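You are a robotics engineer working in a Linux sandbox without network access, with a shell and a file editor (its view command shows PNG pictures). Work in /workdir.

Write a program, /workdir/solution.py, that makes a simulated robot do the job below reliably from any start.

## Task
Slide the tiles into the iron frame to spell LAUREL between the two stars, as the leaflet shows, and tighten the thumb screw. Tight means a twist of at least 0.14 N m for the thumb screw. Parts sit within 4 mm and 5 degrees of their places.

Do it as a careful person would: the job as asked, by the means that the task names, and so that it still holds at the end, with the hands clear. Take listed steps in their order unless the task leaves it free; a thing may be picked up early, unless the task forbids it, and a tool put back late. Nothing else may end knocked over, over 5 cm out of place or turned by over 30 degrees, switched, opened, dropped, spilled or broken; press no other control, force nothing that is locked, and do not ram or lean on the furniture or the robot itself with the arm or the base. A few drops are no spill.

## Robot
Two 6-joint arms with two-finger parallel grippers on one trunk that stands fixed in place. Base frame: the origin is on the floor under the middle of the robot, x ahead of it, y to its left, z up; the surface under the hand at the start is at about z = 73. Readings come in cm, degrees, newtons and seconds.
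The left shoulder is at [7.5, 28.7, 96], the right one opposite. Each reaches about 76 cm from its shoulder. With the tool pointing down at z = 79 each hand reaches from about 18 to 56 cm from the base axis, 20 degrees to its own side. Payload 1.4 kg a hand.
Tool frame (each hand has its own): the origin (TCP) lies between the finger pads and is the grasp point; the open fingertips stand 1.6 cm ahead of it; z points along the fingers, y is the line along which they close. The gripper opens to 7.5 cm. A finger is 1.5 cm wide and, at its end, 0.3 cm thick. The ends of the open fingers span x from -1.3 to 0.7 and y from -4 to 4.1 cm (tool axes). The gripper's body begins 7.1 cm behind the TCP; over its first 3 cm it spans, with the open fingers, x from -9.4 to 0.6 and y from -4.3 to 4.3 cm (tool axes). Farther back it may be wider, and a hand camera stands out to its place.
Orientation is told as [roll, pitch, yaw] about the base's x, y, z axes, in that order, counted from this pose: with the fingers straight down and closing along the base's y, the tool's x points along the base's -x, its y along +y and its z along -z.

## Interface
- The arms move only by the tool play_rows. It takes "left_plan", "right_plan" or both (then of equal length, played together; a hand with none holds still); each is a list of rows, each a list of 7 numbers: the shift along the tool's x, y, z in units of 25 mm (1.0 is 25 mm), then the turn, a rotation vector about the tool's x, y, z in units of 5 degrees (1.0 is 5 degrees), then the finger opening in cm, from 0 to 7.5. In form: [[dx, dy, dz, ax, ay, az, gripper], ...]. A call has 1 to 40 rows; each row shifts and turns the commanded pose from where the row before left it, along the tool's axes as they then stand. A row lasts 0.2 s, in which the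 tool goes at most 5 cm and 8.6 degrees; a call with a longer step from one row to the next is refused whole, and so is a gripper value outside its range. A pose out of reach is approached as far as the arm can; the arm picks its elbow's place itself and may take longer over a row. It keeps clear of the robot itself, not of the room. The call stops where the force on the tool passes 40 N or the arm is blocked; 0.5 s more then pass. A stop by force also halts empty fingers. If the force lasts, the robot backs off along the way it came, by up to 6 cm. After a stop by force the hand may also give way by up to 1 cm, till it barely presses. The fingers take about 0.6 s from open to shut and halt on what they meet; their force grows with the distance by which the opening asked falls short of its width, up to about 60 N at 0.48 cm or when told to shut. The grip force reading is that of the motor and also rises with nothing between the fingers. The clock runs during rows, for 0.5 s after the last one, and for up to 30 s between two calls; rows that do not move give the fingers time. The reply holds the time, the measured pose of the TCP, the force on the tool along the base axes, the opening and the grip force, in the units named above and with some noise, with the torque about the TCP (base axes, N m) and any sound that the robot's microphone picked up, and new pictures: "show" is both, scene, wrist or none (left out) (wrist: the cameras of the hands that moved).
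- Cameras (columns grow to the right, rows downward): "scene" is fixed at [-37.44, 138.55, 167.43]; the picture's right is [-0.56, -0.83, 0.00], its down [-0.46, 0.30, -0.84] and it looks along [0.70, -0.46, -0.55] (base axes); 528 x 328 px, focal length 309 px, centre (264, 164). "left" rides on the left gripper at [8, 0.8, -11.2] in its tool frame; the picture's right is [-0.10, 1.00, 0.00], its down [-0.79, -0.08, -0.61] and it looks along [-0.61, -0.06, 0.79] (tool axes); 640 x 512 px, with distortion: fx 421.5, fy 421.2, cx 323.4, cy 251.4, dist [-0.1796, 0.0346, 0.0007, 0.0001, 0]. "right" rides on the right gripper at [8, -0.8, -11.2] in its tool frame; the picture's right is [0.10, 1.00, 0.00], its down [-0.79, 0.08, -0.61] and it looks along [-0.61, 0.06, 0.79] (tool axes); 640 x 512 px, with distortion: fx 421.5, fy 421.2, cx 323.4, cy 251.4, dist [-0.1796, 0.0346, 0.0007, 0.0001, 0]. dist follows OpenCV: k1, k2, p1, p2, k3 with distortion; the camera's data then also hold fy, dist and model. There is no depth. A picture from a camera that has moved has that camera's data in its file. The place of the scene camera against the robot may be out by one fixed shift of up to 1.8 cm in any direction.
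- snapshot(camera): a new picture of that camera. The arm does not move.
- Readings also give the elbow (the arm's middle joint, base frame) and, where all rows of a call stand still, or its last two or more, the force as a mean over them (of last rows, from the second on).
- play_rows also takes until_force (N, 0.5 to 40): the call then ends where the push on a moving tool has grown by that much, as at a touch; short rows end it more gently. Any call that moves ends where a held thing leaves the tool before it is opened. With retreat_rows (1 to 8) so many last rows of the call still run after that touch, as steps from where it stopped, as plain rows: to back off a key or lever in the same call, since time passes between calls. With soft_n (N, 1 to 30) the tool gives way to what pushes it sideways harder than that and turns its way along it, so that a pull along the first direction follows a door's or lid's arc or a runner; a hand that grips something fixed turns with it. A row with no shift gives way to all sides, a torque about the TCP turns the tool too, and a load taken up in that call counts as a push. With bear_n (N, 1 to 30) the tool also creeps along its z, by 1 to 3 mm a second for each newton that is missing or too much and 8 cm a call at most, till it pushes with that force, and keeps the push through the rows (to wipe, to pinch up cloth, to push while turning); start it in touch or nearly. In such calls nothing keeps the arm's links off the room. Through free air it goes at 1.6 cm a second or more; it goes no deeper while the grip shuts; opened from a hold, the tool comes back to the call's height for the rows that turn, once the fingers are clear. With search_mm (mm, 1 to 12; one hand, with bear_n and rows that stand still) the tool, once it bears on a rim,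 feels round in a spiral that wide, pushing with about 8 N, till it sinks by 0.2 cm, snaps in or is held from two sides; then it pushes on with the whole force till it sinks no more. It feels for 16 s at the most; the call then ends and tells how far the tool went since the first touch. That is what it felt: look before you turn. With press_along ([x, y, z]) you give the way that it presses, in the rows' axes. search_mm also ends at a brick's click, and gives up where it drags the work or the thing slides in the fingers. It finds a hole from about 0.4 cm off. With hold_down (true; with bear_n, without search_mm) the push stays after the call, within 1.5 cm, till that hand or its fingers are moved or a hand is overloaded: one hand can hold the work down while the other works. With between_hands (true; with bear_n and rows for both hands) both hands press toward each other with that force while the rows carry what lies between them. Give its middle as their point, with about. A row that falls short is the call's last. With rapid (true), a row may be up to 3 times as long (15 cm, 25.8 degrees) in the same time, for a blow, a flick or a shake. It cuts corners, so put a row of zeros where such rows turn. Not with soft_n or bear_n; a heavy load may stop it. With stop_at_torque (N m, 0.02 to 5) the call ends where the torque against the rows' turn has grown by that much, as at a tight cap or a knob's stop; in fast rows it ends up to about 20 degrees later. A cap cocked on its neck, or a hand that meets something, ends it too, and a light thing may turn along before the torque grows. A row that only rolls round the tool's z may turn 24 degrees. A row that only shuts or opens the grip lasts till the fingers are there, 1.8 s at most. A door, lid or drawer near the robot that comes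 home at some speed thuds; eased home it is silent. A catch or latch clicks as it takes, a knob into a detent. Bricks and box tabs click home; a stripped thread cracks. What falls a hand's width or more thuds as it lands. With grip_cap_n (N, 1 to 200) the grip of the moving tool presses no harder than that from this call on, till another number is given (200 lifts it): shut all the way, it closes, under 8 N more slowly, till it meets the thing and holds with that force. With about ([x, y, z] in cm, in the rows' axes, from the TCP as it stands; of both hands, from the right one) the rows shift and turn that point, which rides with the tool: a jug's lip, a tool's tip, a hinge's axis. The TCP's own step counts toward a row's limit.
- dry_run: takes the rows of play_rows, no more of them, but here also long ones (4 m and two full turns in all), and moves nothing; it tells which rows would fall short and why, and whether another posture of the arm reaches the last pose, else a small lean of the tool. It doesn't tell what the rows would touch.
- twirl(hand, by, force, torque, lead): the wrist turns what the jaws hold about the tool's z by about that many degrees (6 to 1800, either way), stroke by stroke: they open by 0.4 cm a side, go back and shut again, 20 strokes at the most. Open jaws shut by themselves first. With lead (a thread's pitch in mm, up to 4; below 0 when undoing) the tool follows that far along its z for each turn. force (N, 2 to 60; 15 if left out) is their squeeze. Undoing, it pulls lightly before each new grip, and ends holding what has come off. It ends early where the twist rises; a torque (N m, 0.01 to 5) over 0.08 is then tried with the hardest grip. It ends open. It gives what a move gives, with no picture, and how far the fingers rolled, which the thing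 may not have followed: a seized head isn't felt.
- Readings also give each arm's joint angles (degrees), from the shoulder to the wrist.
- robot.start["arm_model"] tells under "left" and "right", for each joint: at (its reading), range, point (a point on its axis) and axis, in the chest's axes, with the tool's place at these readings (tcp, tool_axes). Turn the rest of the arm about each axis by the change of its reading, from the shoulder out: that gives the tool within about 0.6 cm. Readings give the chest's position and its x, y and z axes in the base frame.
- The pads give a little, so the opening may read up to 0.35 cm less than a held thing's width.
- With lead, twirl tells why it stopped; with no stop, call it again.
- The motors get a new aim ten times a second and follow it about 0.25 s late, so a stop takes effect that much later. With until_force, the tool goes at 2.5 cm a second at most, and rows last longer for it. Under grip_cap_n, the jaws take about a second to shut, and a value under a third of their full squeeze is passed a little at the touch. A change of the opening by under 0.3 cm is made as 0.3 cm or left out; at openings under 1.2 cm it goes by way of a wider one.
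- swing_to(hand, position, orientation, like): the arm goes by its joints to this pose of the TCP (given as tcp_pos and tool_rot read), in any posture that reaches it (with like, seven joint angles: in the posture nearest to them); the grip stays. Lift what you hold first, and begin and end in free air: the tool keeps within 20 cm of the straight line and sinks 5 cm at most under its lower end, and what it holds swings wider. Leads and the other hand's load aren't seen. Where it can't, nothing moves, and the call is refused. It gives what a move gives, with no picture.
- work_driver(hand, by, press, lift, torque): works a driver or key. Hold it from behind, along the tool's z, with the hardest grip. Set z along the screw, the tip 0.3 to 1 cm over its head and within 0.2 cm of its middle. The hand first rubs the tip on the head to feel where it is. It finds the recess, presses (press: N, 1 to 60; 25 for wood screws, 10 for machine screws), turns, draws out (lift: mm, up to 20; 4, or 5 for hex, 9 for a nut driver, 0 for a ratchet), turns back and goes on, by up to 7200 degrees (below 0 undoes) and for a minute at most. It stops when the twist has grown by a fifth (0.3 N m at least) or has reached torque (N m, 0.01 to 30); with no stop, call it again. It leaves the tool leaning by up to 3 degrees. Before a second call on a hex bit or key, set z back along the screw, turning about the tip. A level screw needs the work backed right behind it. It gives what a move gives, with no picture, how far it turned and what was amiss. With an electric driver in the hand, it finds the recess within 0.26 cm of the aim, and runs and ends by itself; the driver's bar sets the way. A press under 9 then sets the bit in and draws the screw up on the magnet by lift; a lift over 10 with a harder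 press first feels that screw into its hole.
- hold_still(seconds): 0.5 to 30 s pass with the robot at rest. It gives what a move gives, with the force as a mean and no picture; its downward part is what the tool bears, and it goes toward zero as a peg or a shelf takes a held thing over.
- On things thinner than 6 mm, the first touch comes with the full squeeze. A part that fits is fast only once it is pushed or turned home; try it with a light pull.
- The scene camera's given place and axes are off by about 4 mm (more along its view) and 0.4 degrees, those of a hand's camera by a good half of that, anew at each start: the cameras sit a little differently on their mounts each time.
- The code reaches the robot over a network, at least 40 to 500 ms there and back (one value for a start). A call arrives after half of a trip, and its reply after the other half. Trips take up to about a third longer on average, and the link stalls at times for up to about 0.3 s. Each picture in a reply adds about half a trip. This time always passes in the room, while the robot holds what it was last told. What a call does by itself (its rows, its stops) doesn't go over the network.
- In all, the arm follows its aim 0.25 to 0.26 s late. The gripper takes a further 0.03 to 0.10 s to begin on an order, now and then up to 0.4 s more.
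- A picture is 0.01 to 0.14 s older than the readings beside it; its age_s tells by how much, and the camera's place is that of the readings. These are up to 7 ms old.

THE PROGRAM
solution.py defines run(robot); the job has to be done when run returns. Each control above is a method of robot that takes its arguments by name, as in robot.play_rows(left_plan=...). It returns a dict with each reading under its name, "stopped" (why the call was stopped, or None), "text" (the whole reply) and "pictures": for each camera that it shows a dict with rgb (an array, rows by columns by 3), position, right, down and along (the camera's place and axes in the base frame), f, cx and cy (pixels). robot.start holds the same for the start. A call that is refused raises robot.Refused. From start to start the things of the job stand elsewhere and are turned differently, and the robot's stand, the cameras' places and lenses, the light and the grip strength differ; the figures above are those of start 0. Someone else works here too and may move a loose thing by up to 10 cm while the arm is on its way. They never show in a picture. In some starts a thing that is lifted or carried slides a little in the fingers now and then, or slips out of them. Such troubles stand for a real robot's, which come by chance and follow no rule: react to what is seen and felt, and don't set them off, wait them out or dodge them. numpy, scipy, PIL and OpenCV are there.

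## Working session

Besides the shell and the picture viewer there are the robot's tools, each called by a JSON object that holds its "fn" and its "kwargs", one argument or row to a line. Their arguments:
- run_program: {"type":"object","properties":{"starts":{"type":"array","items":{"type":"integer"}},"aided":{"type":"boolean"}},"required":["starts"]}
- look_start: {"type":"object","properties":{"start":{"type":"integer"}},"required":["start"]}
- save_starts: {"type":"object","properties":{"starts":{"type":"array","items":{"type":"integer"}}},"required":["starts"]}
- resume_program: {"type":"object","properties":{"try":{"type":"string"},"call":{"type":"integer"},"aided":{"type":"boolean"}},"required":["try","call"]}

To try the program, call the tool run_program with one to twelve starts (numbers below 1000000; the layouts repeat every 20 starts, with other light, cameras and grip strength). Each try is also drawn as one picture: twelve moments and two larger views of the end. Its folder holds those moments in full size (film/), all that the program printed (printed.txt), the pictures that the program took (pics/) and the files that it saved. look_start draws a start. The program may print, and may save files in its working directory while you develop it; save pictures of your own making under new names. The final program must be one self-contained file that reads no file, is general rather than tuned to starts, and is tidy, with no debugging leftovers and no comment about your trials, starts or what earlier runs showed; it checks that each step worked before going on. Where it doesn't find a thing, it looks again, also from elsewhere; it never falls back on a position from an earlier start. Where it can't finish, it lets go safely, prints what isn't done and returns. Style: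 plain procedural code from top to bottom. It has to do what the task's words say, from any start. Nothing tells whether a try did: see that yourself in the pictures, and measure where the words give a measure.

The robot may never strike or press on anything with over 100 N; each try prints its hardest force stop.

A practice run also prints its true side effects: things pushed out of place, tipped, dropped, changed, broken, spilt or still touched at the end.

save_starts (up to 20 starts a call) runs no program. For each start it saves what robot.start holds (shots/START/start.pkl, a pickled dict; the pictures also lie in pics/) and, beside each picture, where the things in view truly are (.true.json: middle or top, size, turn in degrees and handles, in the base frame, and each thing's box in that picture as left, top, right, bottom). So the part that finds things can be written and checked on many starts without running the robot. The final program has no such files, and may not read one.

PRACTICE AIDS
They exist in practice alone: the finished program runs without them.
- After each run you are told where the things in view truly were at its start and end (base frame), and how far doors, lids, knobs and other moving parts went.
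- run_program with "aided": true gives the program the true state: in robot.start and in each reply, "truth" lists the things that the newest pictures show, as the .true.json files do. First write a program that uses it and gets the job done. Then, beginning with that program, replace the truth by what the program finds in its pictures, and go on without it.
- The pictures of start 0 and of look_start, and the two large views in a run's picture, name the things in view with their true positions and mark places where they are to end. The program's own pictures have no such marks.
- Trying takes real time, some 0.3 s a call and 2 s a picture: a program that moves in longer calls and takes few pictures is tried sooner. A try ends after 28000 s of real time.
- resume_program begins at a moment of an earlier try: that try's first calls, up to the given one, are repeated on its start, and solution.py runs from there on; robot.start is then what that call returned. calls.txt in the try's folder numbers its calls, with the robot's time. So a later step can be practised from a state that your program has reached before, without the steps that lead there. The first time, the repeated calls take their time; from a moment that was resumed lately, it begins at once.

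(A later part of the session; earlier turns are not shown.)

{"fn": "run_program", "kwargs": {
  "starts": [22,27,35,29],
  "aided": true
}}

```text
start 22: the program ran to its end; ended at 886 s after 459 calls; force stops 0; side effects: none; picture: runs/032_start22/film.png
truly, at the start (base frame, cm): star tile middle [56.1, 27.5, 75.6], turned -88.0 degrees; letter l tile middle [45.4, -15.5, 75.6], turned -93.0 degrees; letter a tile middle [56.1, -22.5, 75.6], turned -89.0 degrees; letter u tile middle [45.4, 34.5, 75.6], turned 88.0 degrees; letter r tile middle [56.1, -15.5, 75.6], turned -92.0 degrees; letter e tile middle [45.4, -22.5, 75.6], turned -87.0 degrees; letter l tile middle [56.1, 34.5, 75.6], turned 91.0 degrees; star tile middle [45.4, 27.5, 75.6], turned -91.0 degrees; thumb screw middle [64.4, -19.0, 76.1], turned -90.0 degrees; iron frame middle [46.9, 6.0, 75.3], turned -90.0 degrees; tile work board middle [55.4, 6.0, 74.2], turned -90.0 degrees
truly, at the end (base frame, cm): star tile middle [46.9, 18.9, 75.5], turned -90.0 degrees; letter l tile middle [46.9, 15.4, 75.5], turned -90.0 degrees; letter a tile middle [46.9, 11.9, 75.5], turned -90.0 degrees; letter u tile middle [46.9, 8.4, 75.5], turned -90.0 degrees; letter r tile middle [46.9, 4.9, 75.5], turned -90.0 degrees; letter e tile middle [46.9, 1.4, 75.5], turned -90.0 degrees; letter l tile middle [46.9, -2.1, 75.5], turned -90.0 degrees; star tile middle [46.9, -5.6, 75.5], turned -90.0 degrees; thumb screw middle [46.9, -8.1, 75.8], turned -158.0 degrees; iron frame middle [46.9, 6.0, 75.3], turned -90.0 degrees; tile work board middle [55.4, 6.0, 74.2], turned -90.0 degrees
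, 75.9] t0 y112.0
[433 841s] spin -179 True yaw 116 torque [-0.01, 0.01, -0.03] F [2.4, 1.8, 0.8] T[46.9, -8.1, 75.9] t0 y112.0
[434 841s] fit_screw grip_screw [47.86 -7.26 77.05] tilt 2 head 105 in hand [1.19 0.62 0.49] [10. -1.] w 4.45 s:0.81/66 T[46.9, -8.1, 75.9] t0 y112.0
[436 842s] fit_screw grip_screw [47.83 -7.23 77.03] tilt 2 head 125 in hand [0.69 0.01 0.11] [12.  0.] w 4.45 s:0.75/60 T[46.9, -8.1, 75.9] t0 y112.0
[437 844s] grip_screw w 2.65 grip 50.0
[438 851s] spin 180 True yaw -61 torque [0.14, -0.09, 0.08] F [0.0, -1.1, -0.4] T[46.9, -8.1, 75.9] t0 y-67.0
[440 858s] spin -179 True yaw 117 torque [-0.01, -0.03, -0.04] F [-1.3, -0.8, -0.5] T[46.9, -8.1, 75.9] t0 y-67.0
[441 858s] fit_screw grip_screw [47.88 -7.27 76.99] tilt 3 head 109 in hand [ 0.54  0.31 -0.09] [12. -1.] w 4.45 s:0.85/69 T[46.9, -8.1, 75.9] t0 y-67.0
[443 859s] fit_screw grip_screw [47.91 -7.36 76.96] tilt 2 head 119 in hand [ 0.55  0.12 -0.14] [12. -0.] w 4.45 s:0.82/67 T[46.9, -8.1, 75.9] t0 y-67.0
[444 861s] grip_screw w 2.65 grip 50.3
[445 865s] REPLY play_rows stopped in row 14 (right hand): the torque grew by the amount asked; the commanded pose is now the measured one 
[446 866s] spin 180 False yaw 40 torque [-0.01, -0.03, 0.01] F [-0.1, -0.9, -0.2] T[46.9, -8.1, 75.8] t0 y-144.0
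[447 868s] spin 3 True yaw 39 torque [0.08, 0.06, 0.21] F [-0.6, 0.0, -0.5] T[46.9, -8.1, 75.8] t0 y-145.0
[448 869s] spin 3 True yaw 36 torque [0.08, 0.05, 0.17] F [-0.6, -1.1, -0.9] T[46.9, -8.1, 75.8] t0 y-148.0
[449 870s] spin 3 True yaw 33 torque [0.12, 0.03, 0.26] F [-2.8, -1.1, 1.9] T[46.9, -8.1, 75.8] t0 y-151.0
[450 872s] spin 3 True yaw 30 torque [-0.04, 0.04, 0.3] F [4.2, 2.2, 1.0] T[46.9, -8.1, 75.8] t0 y-154.0
[451 873s] spin 3 True yaw 27 torque [0.13, 0.01, 0.26] F [-3.9, -3.8, -0.9] T[46.9, -8.1, 75.8] t0 y-157.0
[452 874s] spin 3 True yaw 24 torque [-0.01, -0.01, 0.26] F [-0.8, -1.1, 0.3] T[46.9, -8.1, 75.8] t0 y-158.0
[453 876s] spin 3 True yaw 21 torque [-0.01, 0.0, 0.26] F [0.7, -1.1, -0.1] T[46.9, -8.1, 75.8] t0 y-158.0
[454 877s] spin 3 True yaw 18 torque [0.02, 0.02, 0.24] F [0.5, -0.3, 0.0] T[46.9, -8.1, 75.8] t0 y-158.0
[455 878s] spin 3 True yaw 15 torque [0.01, 0.03, 0.32] F [-1.1, -1.7, -0.9] T[46.9, -8.1, 75.8] t0 y-158.0
[456 879s] spin 3 True yaw 13 torque [0.04, 0.0, 0.4] F [1.5, 0.2, 1.0] T[46.9, -8.1, 75.8] t0 y-158.0
[456 879s] tighten_screw -> True
[458 882s] fasten_screw -> True
Done: the tiles are in the frame and the thumb screw is tight.
[459 886s] END

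start 27: the program ran to its end; ended at 1037 s after 492 calls; force stops 0; side effects: none; picture: runs/032_start27/film.png
truly, at the start (base frame, cm): star tile middle [56.1, 32.5, 75.6], turned -88.0 degrees; letter l tile middle [45.4, -10.5, 75.6], turned -93.0 degrees; letter a tile middle [56.1, -17.5, 75.6], turned -89.0 degrees; letter u tile middle [45.4, 39.5, 75.6], turned 88.0 degrees; letter r tile middle [56.1, -10.5, 75.6], turned -92.0 degrees; letter e tile middle [45.4, -17.5, 75.6], turned -87.0 degrees; letter l tile middle [56.1, 39.5, 75.6], turned 91.0 degrees; star tile middle [45.4, 32.5, 75.6], turned -91.0 degrees; thumb screw middle [64.4, -14.0, 76.1], turned -90.0 degrees
truly, at the end (base frame, cm): star tile middle [46.8, -0.5, 75.5], turned -90.0 degrees; letter l tile middle [46.9, 20.5, 75.5], turned -90.0 degrees; letter a tile middle [46.8, 17.0, 75.5], turned -90.0 degrees; letter u tile middle [46.8, 13.5, 75.5], turned -90.0 degrees; letter r tile middle [46.8, 10.0, 75.5], turned -90.0 degrees; letter e tile middle [46.8, 6.5, 75.5], turned -90.0 degrees; letter l tile middle [46.9, 3.0, 75.5], turned -90.0 degrees; star tile middle [46.9, 24.0, 75.5], turned -90.0 degrees; thumb screw middle [46.8, -3.1, 75.8], turned -82.0 degrees; iron frame middle [46.8, 11.0, 75.3], turned -90.0 degrees; tile work board middle [55.4, 11.0, 74.2], turned -90.0 degrees
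_screw grip_screw [47.13 -3.65 76.08] tilt 3 head 105 in hand [ 0.54 -0.05 -0.09] [12. -1.] w 4.46 s:0.71/58 T[46.8, -3.1, 76.0] t0 y11.0
[465 973s] grip_screw w 2.66 grip 46.1
[466 980s] spin 180 True yaw -57 torque [0.07, -0.06, 0.06] F [-2.9, -1.2, -1.2] T[46.8, -3.1, 75.9] t0 y-168.0
[468 987s] spin -180 True yaw 122 torque [0.0, -0.02, -0.02] F [-3.2, -1.9, 0.7] T[46.8, -3.1, 75.9] t0 y-168.0
[469 987s] fit_screw grip_screw [46.99 -3.55 76.02] tilt 2 head 128 in hand [ 0.83 -0.56 -0.63] [12.  2.] w 4.46 s:0.79/65 T[46.8, -3.1, 75.9] t0 y-168.0
[471 990s] fit_screw grip_screw [46.97 -3.48 75.98] tilt 3 head 129 in hand [0.47 0.35 0.  ] [12. -0.] w 4.46 s:0.75/61 T[46.8, -3.1, 75.9] t0 y-168.0
[473 992s] fit_screw grip_screw [47.11 -3.54 76.08] tilt 3 head 117 in hand [ 0.53 -0.12  0.18] [12. -0.] w 4.46 s:0.72/59 T[46.8, -3.1, 75.9] t0 y-168.0
[474 995s] grip_screw w 2.66 grip 46.4
[475 1002s] spin 180 True yaw -57 torque [0.03, -0.03, 0.06] F [0.5, 0.8, 0.2] T[46.8, -3.1, 75.9] t0 y12.0
[477 1009s] spin -180 True yaw 122 torque [0.04, -0.03, -0.02] F [-2.0, -1.3, -0.3] T[46.8, -3.1, 75.9] t0 y12.0
[478 1009s] fit_screw grip_screw [47.1  -3.44 76.  ] tilt 3 head 112 in hand [ 0.59  0.01 -0.23] [13. -1.] w 4.46 s:0.71/58 T[46.8, -3.1, 75.9] t0 y12.0
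[480 1011s] fit_screw grip_screw [47.   -3.47 75.96] tilt 2 head 125 in hand [ 0.65 -0.07  0.15] [12.  1.] w 4.46 s:0.78/63 T[46.8, -3.1, 75.9] t0 y12.0
[481 1014s] grip_screw w 2.66 grip 45.8
[482 1018s] REPLY play_rows stopped in row 15 (right hand): the torque grew by the amount asked; the commanded pose is now the measured one 
[483 1020s] spin 180 False yaw 42 torque [0.0, 0.0, -0.04] F [-0.4, -0.7, 0.4] T[46.8, -3.1, 75.8] t0 y-68.0
[484 1021s] spin 3 True yaw 41 torque [0.07, 0.14, 0.2] F [2.4, 1.0, 1.1] T[46.8, -3.1, 75.8] t0 y-69.0
[485 1023s] spin 3 True yaw 38 torque [0.09, 0.1, 0.21] F [3.3, 1.5, 1.0] T[46.8, -3.1, 75.8] t0 y-72.0
[486 1024s] spin 3 True yaw 35 torque [0.01, -0.02, 0.23] F [-2.8, -2.6, -0.2] T[46.8, -3.1, 75.8] t0 y-75.0
[487 1026s] spin 3 True yaw 33 torque [0.0, 0.02, 0.25] F [-1.5, -1.8, -0.7] T[46.8, -3.1, 75.8] t0 y-77.0
[488 1028s] spin 3 True yaw 29 torque [0.1, 0.0, 0.24] F [-1.3, -2.1, -1.8] T[46.8, -3.1, 75.8] t0 y-81.0
[489 1029s] spin 3 True yaw 28 torque [0.01, 0.05, 0.48] F [-1.5, -1.8, -0.6] T[46.8, -3.1, 75.8] t0 y-82.0
[489 1029s] tighten_screw -> True
[491 1033s] fasten_screw -> True
Done: the tiles are in the frame and the thumb screw is tight.
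[492 1037s] END

start 35: the program ran to its end; ended at 656 s after 365 calls; force stops 0; side effects: none; picture: runs/032_start35/film.png
truly, at the start (base frame, cm): star tile middle [56.1, 22.5, 75.6], turned -88.0 degrees; letter l tile middle [45.4, -20.5, 75.6], turned -93.0 degrees; letter a tile middle [56.1, -27.5, 75.6], turned -89.0 degrees; letter u tile middle [45.4, 29.5, 75.6], turned 88.0 degrees; letter r tile middle [56.1, -20.5, 75.6], turned -92.0 degrees; letter e tile middle [45.4, -27.5, 75.6], turned -87.0 degrees; letter l tile middle [56.1, 29.5, 75.6], turned 91.0 degrees; star tile middle [45.4, 22.5, 75.6], turned -91.0 degrees; iron frame middle [46.9, 1.0, 75.3], turned -90.0 degrees; tile work board middle [55.4, 1.0, 74.2], turned -90.0 degrees
truly, at the end (base frame, cm): star tile middle [46.9, 13.9, 75.5], turned -90.0 degrees; letter l tile middle [46.9, 10.4, 75.5], turned -90.0 degrees; letter a tile middle [46.9, 6.9, 75.5], turned -90.0 degrees; letter u tile middle [46.9, 3.4, 75.5], turned -90.0 degrees; letter r tile middle [46.9, -0.1, 75.5], turned -90.0 degrees; letter e tile middle [46.9, -3.6, 75.5], turned -90.0 degrees; letter l tile middle [46.9, -7.1, 75.5], turned -90.0 degrees; star tile middle [46.8, -10.6, 75.5], turned -90.0 degrees; iron frame middle [46.9, 1.0, 75.3], turned -90.0 degrees; tile work board middle [55.4, 1.0, 74.2], turned -90.0 degrees
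7 grip 51.2
[336 605s] spin 180 True yaw -68 torque [0.19, -0.4, 0.07] F [-2.7, -0.2, 0.7] T[46.9, -13.1, 75.9] t0 y-162.0
[338 612s] spin -179 True yaw 110 torque [0.0, -0.01, -0.02] F [2.8, 0.2, -0.9] T[46.9, -13.1, 75.9] t0 y-161.0
[339 612s] fit_screw grip_screw [ 46.79 -13.32  76.13] tilt 3 head 101 in hand [ 1.43 -0.42  0.74] [11.  1.] w 4.46 s:0.76/59 T[46.9, -13.1, 75.9] t0 y-161.0
[341 614s] fit_screw grip_screw [ 46.75 -13.36  76.14] tilt 2 head 86 in hand [0.14 0.08 0.01] [12. -1.] w 4.44 s:0.83/68 T[46.9, -13.1, 75.9] t0 y-161.0
[343 615s] fit_screw grip_screw [ 46.79 -13.56  76.06] tilt 3 head 88 in hand [ 0.22 -0.    0.11] [12. -1.] w 4.44 s:0.86/71 T[46.9, -13.1, 75.9] t0 y-161.0
[345 616s] fit_screw grip_screw [ 46.84 -13.62  76.13] tilt 2 head 89 in hand [0.2  0.04 0.14] [12. -1.] w 4.44 s:0.83/68 T[46.9, -13.1, 75.9] t0 y-161.0
[347 619s] grip_screw w 2.67 grip 51.9
[348 626s] spin 180 True yaw -68 torque [0.04, -0.07, 0.06] F [0.1, 0.3, 0.7] T[46.9, -13.1, 75.9] t0 y19.0
[350 633s] spin -179 True yaw 110 torque [-0.02, -0.02, -0.02] F [0.5, -0.5, -0.1] T[46.9, -13.1, 75.9] t0 y19.0
[351 633s] fit_screw grip_screw [ 46.76 -13.4   76.1 ] tilt 3 head 97 in hand [ 1.04 -0.56  0.45] [12.  1.] w 4.46 s:0.78/62 T[46.9, -13.1, 75.9] t0 y19.0
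[353 634s] fit_screw grip_screw [ 46.8  -13.34  76.12] tilt 3 head 98 in hand [ 0.35  0.18 -0.  ] [13. -2.] w 4.46 s:0.84/70 T[46.9, -13.1, 75.9] t0 y19.0
[354 636s] grip_screw w 2.67 grip 52.3
[355 640s] REPLY play_rows stopped in row 15 (right hand): the torque grew by the amount asked; the commanded pose is now the measured one 
[356 641s] spin 180 False yaw 28 torque [0.0, -0.01, -0.01] F [0.3, 0.5, -0.3] T[46.9, -13.1, 75.8] t0 y-65.0
[357 643s] spin 3 True yaw 27 torque [0.02, 0.03, 0.18] F [-0.1, -0.9, -0.3] T[46.9, -13.1, 75.8] t0 y-66.0
[358 644s] spin 3 True yaw 24 torque [0.23, 0.17, 0.24] F [1.4, -0.3, 0.0] T[46.9, -13.1, 75.8] t0 y-69.0
[359 645s] spin 3 True yaw 21 torque [0.17, 0.1, 0.28] F [0.9, -0.1, -0.1] T[46.9, -13.1, 75.8] t0 y-72.0
[360 646s] spin 3 True yaw 18 torque [0.22, 0.05, 0.27] F [-0.3, -2.1, 0.1] T[46.9, -13.1, 75.8] t0 y-74.0
[361 648s] spin 3 True yaw 15 torque [0.23, 0.07, 0.23] F [1.4, -0.2, 0.2] T[46.9, -13.1, 75.8] t0 y-77.0
[362 649s] spin 3 True yaw 14 torque [0.04, 0.01, 0.53] F [-1.9, -0.7, 0.1] T[46.9, -13.1, 75.8] t0 y-78.0
[362 649s] tighten_screw -> True
[364 652s] fasten_screw -> True
Done: the tiles are in the frame and the thumb screw is tight.
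[365 655s] END

start 29: the program ran to its end; ended at 877 s after 491 calls; force stops 0; side effects: none; picture: runs/032_start29/film.png
truly, at the start (base frame, cm): star tile middle [56.1, 32.5, 75.6], turned -88.0 degrees; letter l tile middle [45.4, -10.5, 75.6], turned -93.0 degrees; letter a tile middle [56.1, -17.5, 75.6], turned -89.0 degrees; letter u tile middle [45.4, 39.5, 75.6], turned 88.0 degrees; letter r tile middle [56.1, -10.5, 75.6], turned -92.0 degrees; letter e tile middle [45.4, -17.5, 75.6], turned -87.0 degrees; letter l tile middle [56.1, 39.5, 75.6], turned 91.0 degrees; star tile middle [45.4, 32.5, 75.6], turned -91.0 degrees; iron frame middle [46.9, 11.0, 75.3], turned -90.0 degrees; tile work board middle [55.4, 11.0, 74.2], turned -90.0 degrees
truly, at the end (base frame, cm): star tile middle [46.8, -0.5, 75.5], turned -90.0 degrees; letter l tile middle [46.9, 20.5, 75.5], turned -90.0 degrees; letter a tile middle [46.8, 17.0, 75.5], turned -90.0 degrees; letter u tile middle [46.8, 13.5, 75.5], turned -90.0 degrees; letter r tile middle [46.8, 10.0, 75.5], turned -90.0 degrees; letter e tile middle [46.9, 6.5, 75.5], turned -90.0 degrees; letter l tile middle [46.8, 3.0, 75.5], turned -90.0 degrees; star tile middle [46.8, 24.0, 75.5], turned -90.0 degrees; thumb screw middle [46.8, -3.0, 75.8], turned -48.0 degrees; iron frame middle [46.8, 11.1, 75.3], turned -90.0 degrees; tile work board middle [55.4, 11.0, 74.2], turned -90.0 degrees
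w [46.55 -3.09 76.33] tilt 2 head 105 in hand [ 0.6   0.57 -0.33] [11. -2.] w 4.44 s:0.75/61 T[46.8, -3.0, 76.0] t0 y49.0
[464 821s] fit_screw grip_screw [46.49 -3.08 76.35] tilt 2 head 102 in hand [ 0.56  0.16 -0.03] [12. -1.] w 4.44 s:0.85/68 T[46.8, -3.0, 76.0] t0 y49.0
[465 823s] grip_screw w 2.66 grip 49.9
[466 830s] spin 180 True yaw -56 torque [-0.09, 0.0, 0.06] F [1.8, 1.0, 3.3] T[46.8, -3.0, 75.9] t0 y-131.0
[468 837s] spin -179 True yaw 122 torque [0.0, -0.03, -0.06] F [-2.8, -1.0, -0.5] T[46.8, -3.0, 75.9] t0 y-131.0
[469 837s] fit_screw grip_screw [46.43 -3.06 76.26] tilt 2 head 97 in hand [ 0.52 -0.35  0.19] [13. -0.] w 4.44 s:0.81/65 T[46.8, -3.0, 75.9] t0 y-131.0
[471 838s] fit_screw grip_screw [46.56 -3.03 76.39] tilt 2 head 94 in hand [0.55 0.13 0.37] [11. -2.] w 4.44 s:0.76/61 T[46.8, -3.0, 75.9] t0 y-131.0
[473 840s] fit_screw grip_screw [46.56 -3.19 76.32] tilt 3 head 107 in hand [0.47 0.02 0.12] [12. -1.] w 4.44 s:0.82/66 T[46.8, -3.0, 75.9] t0 y-131.0
[474 842s] grip_screw w 2.66 grip 49.7
[475 848s] spin 180 True yaw -56 torque [-0.15, 0.1, 0.05] F [3.1, 1.2, 2.2] T[46.8, -3.0, 75.9] t0 y50.0
[477 855s] spin -180 True yaw 122 torque [0.0, -0.07, -0.02] F [-0.4, -0.3, 0.4] T[46.8, -3.0, 75.9] t0 y50.0
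[478 855s] fit_screw grip_screw [46.43 -2.99 76.19] tilt 2 head 71 in hand [ 1.06 -0.35  0.35] [11. -1.] w 4.44 s:0.68/54 T[46.8, -3.0, 75.9] t0 y50.0
[480 857s] fit_screw grip_screw [46.53 -3.03 76.36] tilt 2 head 145 in hand [0.6  0.14 0.33] [12.  0.] w 4.44 s:0.77/62 T[46.8, -3.0, 75.9] t0 y50.0
[481 859s] grip_screw w 2.66 grip 49.5
[482 863s] REPLY play_rows stopped in row 15 (right hand): the torque grew by the amount asked; the commanded pose is now the measured one 
[483 864s] spin 180 False yaw 38 torque [0.04, -0.01, -0.01] F [-0.1, -0.2, -0.2] T[46.8, -3.0, 75.8] t0 y-36.0
[484 865s] spin 3 True yaw 37 torque [0.06, 0.11, 0.18] F [2.2, 0.0, 0.4] T[46.8, -3.0, 75.8] t0 y-37.0
[485 866s] spin 3 True yaw 34 torque [0.21, 0.2, 0.24] F [1.7, 0.7, 1.1] T[46.8, -3.0, 75.8] t0 y-40.0
[486 868s] spin 3 True yaw 32 torque [-0.04, 0.07, 0.28] F [1.2, 0.4, 0.3] T[46.8, -3.0, 75.8] t0 y-43.0
[487 869s] spin 3 True yaw 28 torque [0.18, 0.07, 0.24] F [-1.8, -2.1, 0.4] T[46.8, -3.0, 75.8] t0 y-46.0
[488 870s] spin 3 True yaw 26 torque [0.12, 0.03, 0.4] F [-3.2, -1.5, 0.1] T[46.8, -3.0, 75.8] t0 y-48.0
[488 870s] tighten_screw -> True
[490 873s] fasten_screw -> True
Done: the tiles are in the frame and the thumb screw is tight.
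[491 877s] END
```

```bash
cd /workdir; cat > dev/anom.sh <<'EOF'
#!/bin/bash
for d in "$@"; do echo "== $d"; grep -E "LOST|-> False|REPLY|REFUSED|FAILED|EXCEPTION|Not done|calibrate_camera False|None" $d/printed.txt | grep -v "torque grew" | cut -c1-${W:-210}; done
EOF
chmod +x dev/anom.sh; dev/anom.sh runs/032_*
```

```text
== runs/032_start22
[8 10s] find_screw None  t:0.92/119 t:0.96/125 t:0.89/116 s:0.36/14 T[64.4, -19.0, 76.1] t0 y-90.0
[8 10s] scan left bend [0.71 0.29 0.  ] tiles *(45.8 27.1 76.2 -1) U(45.8 34.1 76.1 178) *(56.3 27.1 76.5 2) frame None screw None
[23 44s] insert_tile * -> False
[122 243s] insert_tile U -> False
[191 367s] find_screw None  t:0.94/122 s:0.81/47 T[64.4, -19.0, 76.1] t0 y-90.0
[217 422s] insert_tile L -> False
[223 442s] LOST L w 0.0
[227 449s] insert_tile L -> False
[246 482s] measure_tile push_home L hand-in-tile None in-frame None w 4.41 F [-1.0, -4.0, 0.9] f:0.87/166 t:0.63/82
[259 511s] insert_tile * -> False
[279 543s] measure_tile push_home * hand-in-tile None in-frame None w 4.41 F [-1.9, -2.5, 0.5] f:0.77/118 t:0.62/80
[315 598s] tighten_screw -> False
[317 601s] fasten_screw -> False
[334 641s] fasten_screw -> False
[337 652s] REPLY play_rows None right hand out of reach, approached as far as the arm can: row 19 (row 19: the arm would meet the robot's body; short by 0.3 cm and 5.0 degrees)
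[338 652s] REFUSED swing_to it found no way there; nothing moved
[367 694s] feel_for_hole -> False
== runs/032_start27
[8 12s] scan left bend [1.22 1.89 0.  ] tiles U(44.9 39.4 75.6 179) *(45.0 32.4 75.7 0) L(55.5 39.6 75.8 -178) R(56.6 -10.0 76.0 -1) frame None screw [ 65.55 -14.03  76.  ]
[23 50s] insert_tile * -> False
[77 171s] measure_tile push_home L hand-in-tile None in-frame None w 4.39 F [0.4, 0.3, -0.1] f:0.72/125 t:0.64/70
[128 295s] insert_tile U -> False
[133 312s] measure_tile pick_tile U hand-in-tile None in-frame None w 5.50 F [-1.6, -1.6, 0.4] t:0.64/83
[133 312s] LOST U w 5.5
[137 320s] find_screw None  t:1.00/130 t:0.89/114 s:0.53/28 
[137 320s] insert_tile U -> False
[159 367s] measure_tile push_home U hand-in-tile None in-frame None w 4.42 F [-1.7, -3.7, 1.9] f:0.77/139 t:0.58/64
[220 494s] insert_tile L -> False
[261 594s] insert_tile * -> False
[323 691s] feel_for_hole -> False
[337 708s] measure_site tip None held (0.61 0.01 0.28 | -0.6 42.3 -0.0) hole [-0.09 -2.4 ] Fz 1.9 s:0.41/40 T[47.0, -3.1, 76.2] t0 y-66.0
[337 708s] feel_for_hole -> False
[351 726s] feel_for_hole -> False
[367 745s] feel_for_hole -> False
[369 749s] start_screw -> False
[379 773s] fasten_screw -> False
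== runs/032_start29
[8 9s] scan left bend [-0.85 -2.9   0.  ] tiles *(46.2 32.5 76.1 -2) U(46.3 39.5 76.1 177) L(57.0 39.3 76.2 -180) frame None screw [ 65.1  -14.78  76.  ]
[23 41s] insert_tile * -> False
[131 240s] insert_tile U -> False
[152 283s] measure_tile push_home U hand-in-tile None in-frame None w 4.41 F [-2.0, -5.5, 1.1] f:0.76/138 t:0.60/67
[214 395s] insert_tile L -> False
[250 466s] REPLY play_rows stopped in row 9 (left hand): the held thing left the tool; the commanded pose is now the measured one 
[251 466s] LOST * w 0.0
[255 472s] find_screw None  t:0.95/123 s:1.00/36 T[64.4, -14.0, 76.1] t0 y-90.0
[255 472s] insert_tile * -> False
[271 498s] insert_tile * -> False
[310 554s] REPLY play_rows stopped in row 16 (right hand): the held thing left the tool; the commanded pose is now the measured one 
[311 555s] start_screw -> False
[313 558s] fasten_screw -> False
[330 597s] fasten_screw -> False
[349 643s] fasten_screw -> False
[352 652s] REPLY play_rows None right hand out of reach, approached as far as the arm can: row 17 (row 17: the arm would meet the robot's body; short by 0.3 cm and 6.0 degrees)
[353 652s] REFUSED swing_to it found no way there; nothing moved
[394 694s] feel_for_hole -> False
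== runs/032_start35
[8 10s] find_screw None  t:1.00/130 t:0.98/128 t:0.97/102 s:0.26/27 T[64.4, -24.0, 76.1] t0 y-90.0
[8 10s] scan left bend [-1.97 -1.13  0.  ] tiles *(45.9 22.0 76.1 -4) U(46.2 29.0 76.1 176) *(56.5 21.6 76.3 -1) L(56.8 28.5 76.3 178) frame None screw None
[23 43s] insert_tile * -> False
[52 94s] measure_tile push_home * hand-in-tile None in-frame None w 4.42 F [-3.5, -6.2, 1.3] f:0.83/91 t:0.62/70
[115 208s] insert_tile U -> False
[136 252s] measure_tile push_home U hand-in-tile None in-frame None w 4.42 F [-3.1, -5.0, 2.3] f:0.52/103 t:0.63/82
[198 354s] insert_tile L -> False
[229 416s] insert_tile * -> False
```

```bash
cd /workdir && for d in runs/032_*; do echo == $d; grep -E "measure_site|feel_for|start_screw" $d/printed.txt | sed -E 's/held \(([^|]*)\|([^)]*)\)/h(\1|\2)/' | cut -c1-190; done
```

```text
== runs/032_start22
[291 563s] measure_site tip [-0.49 -1.17  1.26] h(0.76 0.02 0.20 | -0.2 37.6 0.0) hole [-0.06 -2.58] Fz -0.5 s:0.94/87 s:0.94/139 T[47.1, -9.3, 77.5] t1 y-74.0
[293 566s] measure_site tip [-0.25 -0.41  0.44] h(0.78 0.02 0.17 | 0.1 37.2 0.0) hole [-0.06 -2.58] Fz 0.4 s:0.90/84 s:0.99/113 T[46.9, -8.7, 76.8] t1 y-74.0
[295 567s] measure_site tip [-0.25 -0.1   0.43] h(0.80 0.02 0.14 | -0.0 36.9 0.0) hole [-0.06 -2.58] Fz 0.8 s:0.88/82 s:0.96/104 T[46.7, -8.4, 76.8] t1 y-73.0
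[297 568s] measure_site tip [-0.37 -0.09  0.08] h(0.79 0.02 0.16 | 0.3 37.5 0.0) hole [-0.06 -2.58] Fz 1.4 s:0.94/87 s:0.97/90 T[46.6, -8.4, 76.4] t1 y-73.0
[299 569s] measure_site tip [-0.26 -0.08  0.11] h(0.77 0.02 0.19 | 0.4 37.6 0.0) hole [-0.06 -2.58] Fz 1.8 s:0.93/88 s:0.97/93 T[46.8, -8.3, 76.4] t1 y-73.0
[301 571s] measure_site tip [ 0.06  0.09 -0.03] h(0.74 0.01 -0.01 | -5.4 45.4 -0.4) hole [-0.06 -2.58] Fz 3.3 s:0.62/60 s:0.92/88 T[47.1, -8.0, 76.2] t8 y-72.0
[303 572s] measure_site tip [ 0.19  0.1  -0.07] h(0.82 0.01 -0.13 | -4.6 46.3 -0.6) hole [-0.06 -2.58] Fz 3.7 s:0.61/60 s:0.97/95 T[47.1, -8.0, 76.3] t10 y-72.0
[305 573s] measure_site tip [ 0.19  0.1  -0.1 ] h(0.76 0.02 -0.14 | -4.2 52.2 -1.3) hole [-0.06 -2.58] Fz 5.6 s:0.62/63 s:0.91/93 T[47.2, -8.0, 76.3] t15 y-71.0
[305 573s] feel_for_hole -> True
[307 580s] start_screw -> True
[351 679s] measure_site tip [-0.59 -1.01  1.22] h(0.42 0.02 0.31 | 1.6 38.6 0.0) hole [-0.06 -2.52] Fz -0.5 s:0.89/83 s:0.95/139 T[47.0, -9.3, 77.5] t1 y-157.0
[353 682s] measure_site tip [-0.34 -0.8   0.72] h(0.43 0.02 0.29 | 1.7 37.7 0.0) hole [-0.06 -2.52] Fz 0.5 s:0.92/86 s:0.96/135 T[47.1, -9.0, 77.0] t1 y-158.0
[355 684s] measure_site tip [-0.63 -1.04  1.18] h(0.42 0.02 0.30 | 1.4 38.5 0.0) hole [-0.06 -2.52] Fz 0.3 s:0.89/83 s:0.97/141 T[47.0, -9.3, 77.5] t1 y-157.0
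[357 688s] measure_site tip [-0.29 -0.47  0.38] h(0.43 0.02 0.27 | 1.4 38.1 0.0) hole [-0.06 -2.52] Fz -0.1 s:0.94/87 s:0.97/116 T[46.9, -8.7, 76.7] t2 y-157.0
[359 689s] measure_site tip [-0.19 -0.18  0.41] h(0.44 0.02 0.28 | 1.5 37.6 0.0) hole [-0.06 -2.52] Fz 0.2 s:0.89/83 s:0.95/112 T[46.9, -8.4, 76.7] t2 y-157.0
[361 690s] measure_site tip [-0.17 -0.12  0.39] h(0.44 0.02 0.26 | 1.5 37.4 0.0) hole [-0.06 -2.52] Fz -0.5 s:0.87/81 s:1.00/116 T[46.8, -8.4, 76.7] t2 y-157.0
[363 691s] measure_site tip [-0.17 -0.06  0.37] h(0.44 0.02 0.26 | 1.6 37.5 0.0) hole [-0.06 -2.52] Fz -0.2 s:0.90/83 s:0.96/107 T[46.8, -8.3, 76.7] t2 y-157.0
[365 693s] measure_site tip [-0.1   0.    0.18] h(0.43 0.02 0.28 | 1.5 37.9 0.0) hole [-0.06 -2.52] Fz 0.5 s:0.86/80 s:0.94/100 T[46.8, -8.3, 76.5] t2 y-157.0
[367 694s] measure_site tip [0.58 0.03 0.15] h(0.46 0.03 0.26 | 1.8 29.2 -0.3) hole [-0.06 -2.52] Fz 3.2 s:0.85/73 s:0.98/107 T[47.1, -8.1, 76.5] t11 y-158.0
[367 694s] feel_for_hole -> False
[369 697s] measure_site tip [-1.03 -1.06  1.24] h(0.44 0.02 0.21 | 0.8 39.4 0.0) hole [ 0.03 -2.4 ] Fz 0.7 s:0.93/88 s:0.98/132 T[46.7, -9.5, 77.5] t10 y-158.0
[371 700s] measure_site tip [-0.13 -0.46  0.76] h(0.43 0.02 0.23 | 1.1 38.9 -0.0) hole [ 0.03 -2.4 ] Fz -0.6 s:0.93/87 s:0.96/136 T[47.1, -8.7, 77.0] t2 y-158.0
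[373 701s] measure_site tip [-0.17 -0.16  0.74] h(0.41 0.02 0.25 | 1.4 39.0 -0.0) hole [ 0.03 -2.4 ] Fz 1.2 s:0.91/86 s:0.97/131 T[47.0, -8.4, 77.0] t2 y-158.0
[375 702s] measure_site tip [-0.2  -0.08  0.71] h(0.41 0.02 0.25 | 1.4 39.0 -0.0) hole [ 0.03 -2.4 ] Fz 0.1 s:0.91/86 s:0.95/124 T[46.9, -8.3, 77.0] t2 y-158.0
[377 704s] measure_site tip [-0.16 -0.08  0.5 ] h(0.42 0.02 0.24 | 1.0 39.0 -0.0) hole [ 0.03 -2.4 ] Fz -0.1 s:0.91/86 s:0.96/119 T[46.9, -8.3, 76.8] t1 y-158.0
[379 705s] measure_site tip [-0.01 -0.06  0.19] h(0.44 0.02 0.20 | 0.8 38.8 -0.0) hole [ 0.03 -2.4 ] Fz 0.9 s:0.91/86 s:0.97/108 T[46.9, -8.3, 76.5] t1 y-158.0
[381 706s] measure_site tip [-0.22 -0.05  0.07] h(0.37 0.02 0.28 | 1.6 39.9 0.0) hole [ 0.03 -2.4 ] Fz 0.3 s:0.89/85 s:0.95/100 T[46.9, -8.1, 76.3] t2 y-158.0
[383 708s] measure_site tip [-0.11 -0.06 -0.08] h(0.40 0.02 0.18 | -0.3 39.9 0.0) hole [ 0.03 -2.4 ] Fz 1.0 s:0.78/74 s:0.97/97 T[46.9, -8.1, 76.2] t0 y-158.0
[383 708s] feel_for_hole -> True
[385 714s] start_screw -> True
== runs/032_start27
[295 658s] measure_site tip [-0.51 -1.57  1.47] h(0.66 0.03 0.21 | 0.2 36.4 0.0) hole [-0.06 -2.58] Fz -1.1 s:0.86/79 s:0.89/132 T[47.3, -4.7, 77.8] t1 y-72.0
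[297 662s] measure_site tip [-0.44 -0.51  0.95] h(0.66 0.03 0.22 | 0.0 36.6 0.0) hole [-0.06 -2.58] Fz 0.0 s:0.83/76 s:0.93/112 T[46.8, -3.8, 77.3] t1 y-71.0
[299 665s] measure_site tip [-0.57 -0.87  1.39] h(0.62 0.02 0.28 | 0.0 37.1 0.0) hole [-0.09 -2.61] Fz 0.1 s:0.81/75 s:0.92/125 T[47.0, -4.1, 77.7] t1 y-71.0
[301 669s] measure_site tip [-0.1  -0.68  0.2 ] h(0.65 0.02 0.22 | 0.3 36.0 -0.0) hole [-0.09 -2.55] Fz 0.3 s:0.88/81 s:0.86/88 T[47.1, -3.9, 76.6] t2 y-71.0
[303 671s] measure_site tip [-0.2  -0.21  0.21] h(0.69 0.03 0.17 | 0.5 36.0 -0.0) hole [-0.09 -2.55] Fz -0.1 s:0.71/66 s:0.92/83 T[46.8, -3.5, 76.6] t1 y-71.0
[305 673s] measure_site tip [-0.35 -0.1   0.21] h(0.64 0.03 0.25 | 0.1 36.7 0.0) hole [-0.09 -2.55] Fz -0.5 s:0.72/66 s:0.86/74 T[46.7, -3.4, 76.5] t1 y-71.0
[307 675s] measure_site tip [-0.25 -0.09  0.12] h(0.65 0.03 0.23 | 0.1 36.4 0.0) hole [-0.09 -2.55] Fz 0.1 s:0.76/70 s:0.92/78 T[46.7, -3.3, 76.5] t1 y-71.0
[309 677s] measure_site tip [ 0.17  0.11 -0.07] h(0.80 0.03 -0.04 | -0.8 42.1 -0.0) hole [-0.09 -2.55] Fz 0.5 s:0.65/64 s:0.94/80 T[47.0, -3.1, 76.3] t5 y-61.0
[311 679s] measure_site tip [ 0.05  0.1  -0.02] h(0.75 0.03 0.05 | -1.0 42.7 -0.1) hole [-0.09 -2.55] Fz 3.5 s:0.72/69 s:0.96/82 T[47.0, -3.1, 76.3] t5 y-61.0
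[313 681s] measure_site tip [ 0.03  0.09 -0.01] h(0.76 0.03 0.04 | -1.0 42.9 -0.1) hole [-0.09 -2.55] Fz 5.3 s:0.71/69 s:0.93/79 T[47.0, -3.1, 76.3] t5 y-61.0
[315 683s] measure_site tip [ 0.06  0.11 -0.02] h(0.74 0.02 0.07 | -0.7 42.4 -0.0) hole [-0.09 -2.55] Fz 6.7 s:0.72/69 s:0.95/82 T[47.0, -3.1, 76.3] t5 y-61.0
[317 685s] measure_site tip [ 0.18  0.1  -0.07] h(0.81 0.03 -0.05 | -1.0 41.9 -0.0) hole [-0.09 -2.55] Fz 7.1 s:0.69/68 s:0.95/82 T[47.0, -3.1, 76.3] t6 y-61.0
[319 687s] measure_site tip [ 0.1   0.1  -0.03] h(0.78 0.04 0.01 | -1.1 42.5 -0.1) hole [-0.09 -2.55] Fz 7.0 s:0.76/73 s:0.96/82 T[47.0, -3.1, 76.3] t6 y-61.0
[321 689s] measure_site tip [-0.05  0.09  0.03] h(0.71 0.02 0.12 | -0.7 42.5 -0.1) hole [-0.09 -2.55] Fz 8.4 s:0.75/71 s:0.98/83 T[47.0, -3.1, 76.3] t6 y-61.0
[323 691s] measure_site tip [0.02 0.08 0.01] h(0.74 0.03 0.07 | -1.2 41.9 -0.0) hole [-0.09 -2.55] Fz 8.4 s:0.67/64 s:0.96/82 T[47.0, -3.1, 76.3] t6 y-62.0
[323 691s] feel_for_hole -> False
[325 694s] measure_site tip [-0.58 -1.09  1.28] h(0.73 0.03 0.09 | -1.4 41.8 -0.0) hole [-0.12 -2.43] Fz -1.2 s:0.81/79 s:0.95/135 T[47.0, -4.3, 77.6] t0 y-62.0
[327 698s] measure_site tip [-0.26 -0.55  0.57] h(0.81 0.04 -0.02 | -1.2 41.3 -0.0) hole [-0.09 -2.4 ] Fz 0.3 s:0.68/66 s:0.97/116 T[46.9, -3.8, 76.9] t0 y-62.0
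[329 700s] measure_site tip [-0.3  -0.15  0.49] h(0.79 0.03 -0.00 | -1.0 40.9 -0.0) hole [-0.09 -2.4 ] Fz 0.4 s:0.77/72 s:0.92/102 T[46.7, -3.5, 76.8] t0 y-62.0
[331 702s] measure_site tip [-0.31 -0.07  0.45] h(0.78 0.02 0.01 | -0.7 41.1 -0.0) hole [-0.09 -2.4 ] Fz 0.5 s:0.82/78 s:0.96/100 T[46.6, -3.4, 76.8] t0 y-62.0
[333 704s] measure_site tip [-0.59 -0.06  0.14] h(0.71 0.02 0.14 | -1.1 41.9 -0.0) hole [-0.09 -2.4 ] Fz -0.3 s:0.66/63 s:0.94/78 T[46.5, -3.4, 76.4] t0 y-62.0
[335 706s] measure_site tip [-0.66 -0.04  0.16] h(0.61 0.01 0.28 | -0.6 42.3 -0.0) hole [-0.09 -2.4 ] Fz 0.2 s:0.73/71 s:0.96/81 T[46.6, -3.4, 76.4] t0 y-62.0
[337 708s] measure_site tip None h(0.61 0.01 0.28 | -0.6 42.3 -0.0) hole [-0.09 -2.4 ] Fz 1.9 s:0.41/40 T[47.0, -3.1, 76.2] t0 y-66.0
[337 708s] feel_for_hole -> False
[339 712s] measure_site tip [ 0.03 -0.79  1.28] h(0.73 0.03 -0.03 | -1.3 42.0 -0.0) hole [-0.12 -2.46] Fz -1.2 s:0.75/71 s:0.94/136 T[47.4, -3.7, 77.6] t1 y-66.0
[341 716s] measure_site tip [-0.31 -0.55  0.51] h(0.78 0.02 -0.11 | -1.0 42.0 -0.0) hole [-0.09 -2.43] Fz 0.9 s:0.73/71 s:0.93/111 T[46.9, -3.8, 76.8] t1 y-67.0
[343 718s] measure_site tip [-0.21 -0.19  0.38] h(0.85 0.02 -0.21 | -1.0 41.1 -0.0) hole [-0.09 -2.43] Fz -0.4 s:0.69/66 s:0.95/104 T[46.7, -3.4, 76.7] t1 y-67.0
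[345 720s] measure_site tip [-0.25 -0.11  0.27] h(0.81 0.02 -0.14 | -0.7 41.8 -0.0) hole [-0.09 -2.43] Fz 0.8 s:0.69/65 s:0.95/96 T[46.6, -3.4, 76.6] t1 y-66.0
[347 722s] measure_site tip [-0.35 -0.02  0.08] h(0.82 0.02 -0.17 | -0.9 41.5 -0.0) hole [-0.09 -2.43] Fz 0.2 s:0.61/57 s:0.93/79 T[46.5, -3.4, 76.4] t0 y-66.0
[349 724s] measure_site tip [-0.21 -0.01  0.07] h(0.80 0.02 -0.14 | -1.1 41.7 -0.0) hole [-0.09 -2.43] Fz 1.8 s:0.58/56 s:0.94/82 T[46.7, -3.3, 76.4] t0 y-66.0
[351 726s] measure_site tip [ 0.5  -0.09  0.14] h(0.80 0.02 -0.11 | -0.4 33.1 0.1) hole [-0.09 -2.43] Fz 1.9 s:0.65/57 s:0.86/88 T[47.2, -2.9, 76.5] t12 y-66.0
[351 726s] feel_for_hole -> False
[353 729s] measure_site tip [-0.38 -0.84  1.23] h(0.88 0.03 -0.23 | -0.7 31.9 0.1) hole [-0.09 -2.58] Fz -0.4 s:0.85/76 s:0.94/118 T[47.0, -4.1, 77.6] t2 y-66.0
[355 733s] measure_site tip [-0.31 -0.4   0.33] h(0.88 0.03 -0.24 | -0.3 32.0 0.1) hole [-0.09 -2.58] Fz 0.4 s:0.72/64 s:0.95/89 T[46.8, -3.7, 76.7] t1 y-66.0
[357 735s] measure_site tip [-0.17 -0.16  0.33] h(0.86 0.03 -0.20 | -0.7 32.0 0.1) hole [-0.09 -2.58] Fz 0.0 s:0.77/70 s:0.95/82 T[46.8, -3.4, 76.6] t1 y-66.0
[359 737s] measure_site tip [-0.13 -0.04  0.3 ] h(0.87 0.03 -0.23 | -0.7 31.9 0.1) hole [-0.09 -2.58] Fz -0.3 s:0.67/60 s:0.96/81 T[46.8, -3.3, 76.6] t1 y-66.0
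[361 739s] measure_site tip [-0.17 -0.05  0.24] h(0.86 0.03 -0.21 | -0.8 32.4 0.1) hole [-0.09 -2.58] Fz 1.2 s:0.76/68 s:0.96/81 T[46.8, -3.3, 76.5] t1 y-66.0
[363 741s] measure_site tip [0.33 0.03 0.18] h(0.89 0.03 -0.23 | 0.5 23.7 0.2) hole [-0.09 -2.58] Fz -0.5 s:0.71/58 s:0.96/80 T[47.0, -3.0, 76.5] t11 y-65.0
[365 743s] measure_site tip [0.33 0.02 0.17] h(0.89 0.03 -0.24 | 0.6 23.6 0.1) hole [-0.09 -2.58] Fz 0.8 s:0.67/54 s:0.94/78 T[47.0, -3.0, 76.5] t11 y-65.0
[367 745s] measure_site tip [0.41 0.02 0.14] h(0.91 0.03 -0.28 | 0.4 23.0 0.1) hole [-0.09 -2.58] Fz 2.6 s:0.64/52 s:0.94/78 T[47.0, -3.0, 76.4] t11 y-65.0
[367 745s] feel_for_hole -> False
[369 749s] measure_site tip [-0.39 -0.92  1.22] h(0.96 0.04 -0.32 | 0.6 20.3 0.1) hole [ 0.03 -2.43] Fz -0.4 s:0.79/65 s:0.95/104 T[47.0, -4.1, 77.6] t3 y-65.0
[369 749s] start_screw -> False
[394 815s] measure_site tip [-0.47 -1.61  1.81] h(0.23 0.02 0.46 | 1.4 41.0 0.1) hole [-0.09 -2.58] Fz -0.3 s:0.82/77 s:0.94/166 T[47.4, -4.7, 78.1] t1 y-85.0
[396 818s] measure_site tip [-0.45 -0.44  0.88] h(0.25 0.02 0.43 | 1.3 40.8 0.1) hole [-0.09 -2.58] Fz 1.1 s:0.79/74 s:0.92/119 T[46.8, -3.7, 77.2] t1 y-84.0
[398 822s] measure_site tip [-0.61 -0.97  1.19] h(0.25 0.02 0.42 | 1.4 40.8 0.1) hole [-0.12 -2.58] Fz 0.4 s:0.84/80 s:0.90/129 T[46.9, -4.2, 77.5] t1 y-84.0
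[400 825s] measure_site tip [-0.15 -0.69  0.59] h(0.27 0.02 0.40 | 1.0 40.6 0.1) hole [-0.09 -2.58] Fz 0.2 s:0.79/75 s:0.93/122 T[47.1, -3.7, 76.9] t1 y-85.0
[402 827s] measure_site tip [-0.21 -0.41  0.34] h(0.28 0.03 0.37 | 1.1 40.3 0.0) hole [-0.09 -2.58] Fz 0.2 s:0.82/77 s:0.88/102 T[46.9, -3.6, 76.7] t1 y-84.0
[404 829s] measure_site tip [-0.16  0.09  0.36] h(0.28 0.02 0.38 | 1.5 40.6 0.1) hole [-0.09 -2.58] Fz -0.6 s:0.77/73 s:0.88/90 T[46.7, -3.1, 76.7] t1 y-84.0
[406 831s] measure_site tip [-0.18  0.1   0.23] h(0.25 0.02 0.43 | 1.4 40.7 0.1) hole [-0.09 -2.58] Fz 0.1 s:0.73/69 s:0.92/89 T[46.7, -3.1, 76.5] t1 y-84.0
[408 833s] measure_site tip [ 0.07  0.05 -0.11] h(0.35 0.01 0.16 | 2.1 41.4 0.1) hole [-0.09 -2.58] Fz 1.1 s:0.65/61 s:0.93/85 T[46.9, -3.1, 76.2] t0 y-81.0
[408 833s] feel_for_hole -> True
[410 841s] start_screw -> True
== runs/032_start29
[311 555s] start_screw -> False
[366 673s] measure_site tip [-0.97 -1.6   0.98] h(0.47 0.03 0.39 | 1.5 41.2 0.1) hole [-0.   -2.55] Fz -0.1 s:0.85/81 s:0.92/135 T[47.0, -4.9, 77.3] t0 y-50.0
[368 676s] measure_site tip [-0.6  -0.44  0.74] h(0.36 0.02 0.57 | 1.7 41.8 0.1) hole [-0.   -2.55] Fz 1.6 s:0.85/81 s:0.89/110 T[46.8, -3.6, 77.0] t1 y-49.0
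[370 678s] measure_site tip [-0.63 -0.8   0.75] h(0.43 0.03 0.46 | 1.4 41.3 0.1) hole [-0.03 -2.55] Fz 0.3 s:0.87/83 s:0.91/119 T[46.9, -4.1, 77.1] t1 y-49.0
[372 681s] measure_site tip [-0.21 -0.79  0.54] h(0.46 0.03 0.41 | 1.3 41.2 0.1) hole [ 0.   -2.55] Fz -0.3 s:0.80/75 s:0.91/121 T[47.2, -3.8, 76.9] t1 y-49.0
[374 682s] measure_site tip [-0.14 -0.35  0.53] h(0.49 0.03 0.36 | 1.3 40.6 0.0) hole [ 0.   -2.55] Fz 0.8 s:0.84/79 s:0.93/113 T[47.0, -3.4, 76.9] t1 y-49.0
[376 684s] measure_site tip [-0.34  0.03  0.56] h(0.42 0.03 0.47 | 1.8 40.9 0.0) hole [ 0.   -2.55] Fz 0.2 s:0.75/71 s:0.89/102 T[46.8, -3.1, 76.8] t1 y-49.0
[378 685s] measure_site tip [-0.39  0.03  0.12] h(0.45 0.03 0.43 | 1.1 40.8 0.0) hole [ 0.   -2.55] Fz -1.1 s:0.69/67 s:0.92/85 T[46.6, -3.2, 76.4] t1 y-49.0
[380 686s] measure_site tip [0.16 0.04 0.14] h(0.53 0.03 0.32 | -1.0 41.3 0.0) hole [ 0.   -2.55] Fz 0.6 s:0.58/56 s:0.98/101 T[47.1, -2.9, 76.4] t3 y-47.0
[382 687s] measure_site tip [0.2  0.02 0.14] h(0.51 0.02 0.34 | -0.6 41.6 0.0) hole [ 0.   -2.55] Fz 2.9 s:0.58/56 s:0.94/99 T[47.2, -2.9, 76.4] t3 y-47.0
[384 688s] measure_site tip [ 0.3  -0.12  0.15] h(0.50 0.02 0.34 | -1.1 42.5 0.0) hole [ 0.   -2.55] Fz 4.0 s:0.69/68 s:0.97/110 T[47.4, -2.8, 76.4] t3 y-47.0
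[386 689s] measure_site tip [ 0.37 -0.12  0.13] h(0.52 0.03 0.31 | -1.3 42.5 0.0) hole [ 0.   -2.55] Fz 2.1 s:0.72/70 s:0.97/110 T[47.4, -2.8, 76.4] t3 y-47.0
[388 690s] measure_site tip [ 0.36 -0.15  0.14] h(0.49 0.02 0.35 | -1.1 42.7 0.0) hole [ 0.   -2.55] Fz 4.2 s:0.73/72 s:0.96/109 T[47.5, -2.8, 76.4] t3 y-47.0
[390 691s] measure_site tip [ 0.27 -0.17  0.16] h(0.45 0.02 0.41 | -1.1 42.9 0.0) hole [ 0.   -2.55] Fz 5.3 s:0.70/69 s:0.92/105 T[47.5, -2.8, 76.4] t3 y-47.0
[392 692s] measure_site tip [ 0.17 -0.16  0.19] h(0.39 0.02 0.51 | -1.0 43.2 0.0) hole [ 0.   -2.55] Fz 5.3 s:0.66/63 s:0.90/103 T[47.5, -2.8, 76.4] t3 y-47.0
[394 694s] measure_site tip [ 0.42 -0.16  0.13] h(0.51 0.03 0.33 | -1.0 42.5 0.0) hole [ 0.   -2.55] Fz 5.1 s:0.67/66 s:0.95/108 T[47.5, -2.8, 76.4] t3 y-47.0
[394 694s] feel_for_hole -> False
[396 696s] measure_site tip [-0.29 -0.77  1.31] h(0.50 0.04 0.33 | -2.0 42.3 0.0) hole [-0.12 -2.61] Fz -2.2 s:0.72/70 s:0.94/136 T[47.1, -3.8, 77.6] t0 y-47.0
[398 699s] measure_site tip [-0.24 -0.56  0.49] h(0.47 0.03 0.39 | -1.7 43.1 -0.0) hole [-0.09 -2.58] Fz -0.2 s:0.65/64 s:0.91/116 T[47.1, -3.6, 76.8] t1 y-48.0
[400 700s] measure_site tip [-0.27 -0.25  0.53] h(0.47 0.02 0.39 | -1.5 42.5 0.0) hole [-0.09 -2.58] Fz 0.5 s:0.67/66 s:0.91/112 T[46.9, -3.4, 76.8] t1 y-48.0
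[402 702s] measure_site tip [-0.21 -0.22  0.44] h(0.52 0.03 0.32 | -1.3 42.5 0.0) hole [-0.09 -2.58] Fz 1.2 s:0.71/69 s:0.96/115 T[46.9, -3.3, 76.7] t1 y-48.0
[404 703s] measure_site tip [-0.26  0.19  0.37] h(0.51 0.03 0.34 | -0.8 42.9 0.0) hole [-0.09 -2.58] Fz 0.8 s:0.70/69 s:0.92/98 T[46.7, -3.0, 76.7] t1 y-47.0
[406 704s] measure_site tip [-0.54  0.18  0.2 ] h(0.40 0.01 0.53 | -1.0 41.8 0.0) hole [-0.09 -2.58] Fz 1.2 s:0.60/58 s:0.96/85 T[46.6, -3.1, 76.4] t1 y-47.0
[408 705s] measure_site tip [ 0.08  0.05 -0.04] h(0.45 0.02 0.31 | -1.4 40.8 0.1) hole [-0.09 -2.58] Fz 1.4 s:0.67/63 s:0.99/92 T[46.9, -3.1, 76.2] t0 y-48.0
[410 706s] measure_site tip [ 0.26  0.08 -0.08] h(0.50 0.03 0.25 | -1.4 40.1 0.1) hole [-0.09 -2.58] Fz 3.8 s:0.61/57 s:0.98/93 T[46.9, -3.1, 76.2] t0 y-48.0
[410 706s] feel_for_hole -> True
[412 712s] start_screw -> True
== runs/032_start35
[263 470s] measure_site tip [-0.63 -1.67  1.3 ] h(0.69 0.03 0.42 | 1.5 36.8 0.0) hole [-0.09 -2.58] Fz -1.0 s:0.88/83 s:0.93/141 T[47.0, -14.9, 77.7] t1 y-74.0
[265 473s] measure_site tip [-0.43 -0.46  0.5 ] h(0.67 0.02 0.45 | 1.5 36.7 0.0) hole [-0.09 -2.58] Fz 0.6 s:0.87/81 s:0.96/105 T[46.7, -13.8, 76.9] t1 y-73.0
[267 474s] measure_site tip [-0.33 -0.15  0.51] h(0.70 0.02 0.40 | 1.7 36.4 -0.0) hole [-0.09 -2.58] Fz 0.0 s:0.88/82 s:0.97/103 T[46.6, -13.4, 76.9] t1 y-73.0
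[269 475s] measure_site tip [-0.42 -0.07  0.45] h(0.70 0.03 0.40 | 1.8 36.6 0.0) hole [-0.09 -2.58] Fz -0.3 s:0.80/74 s:0.98/98 T[46.5, -13.4, 76.8] t1 y-73.0
[271 476s] measure_site tip [-0.49 -0.07  0.23] h(0.68 0.02 0.43 | 1.7 36.8 0.0) hole [-0.09 -2.58] Fz 0.9 s:0.87/81 s:0.97/90 T[46.5, -13.4, 76.6] t1 y-73.0
[273 478s] measure_site tip [-0.52 -0.07  0.08] h(0.68 0.03 0.43 | 1.5 36.8 0.0) hole [-0.09 -2.58] Fz 1.9 s:0.84/78 s:0.96/85 T[46.5, -13.4, 76.4] t1 y-73.0
[275 479s] measure_site tip [-0.27 -0.08  0.08] h(0.67 0.02 0.44 | 1.6 36.8 0.0) hole [-0.09 -2.58] Fz 1.8 s:0.86/79 s:0.96/89 T[46.7, -13.3, 76.4] t1 y-73.0
[277 480s] measure_site tip [ 0.31  0.18 -0.16] h(0.71 0.03 0.21 | 1.4 37.8 0.0) hole [-0.09 -2.58] Fz 2.9 s:0.73/69 s:1.00/93 T[46.9, -13.1, 76.2] t0 y-77.0
[277 480s] feel_for_hole -> True
[279 486s] start_screw -> True
```

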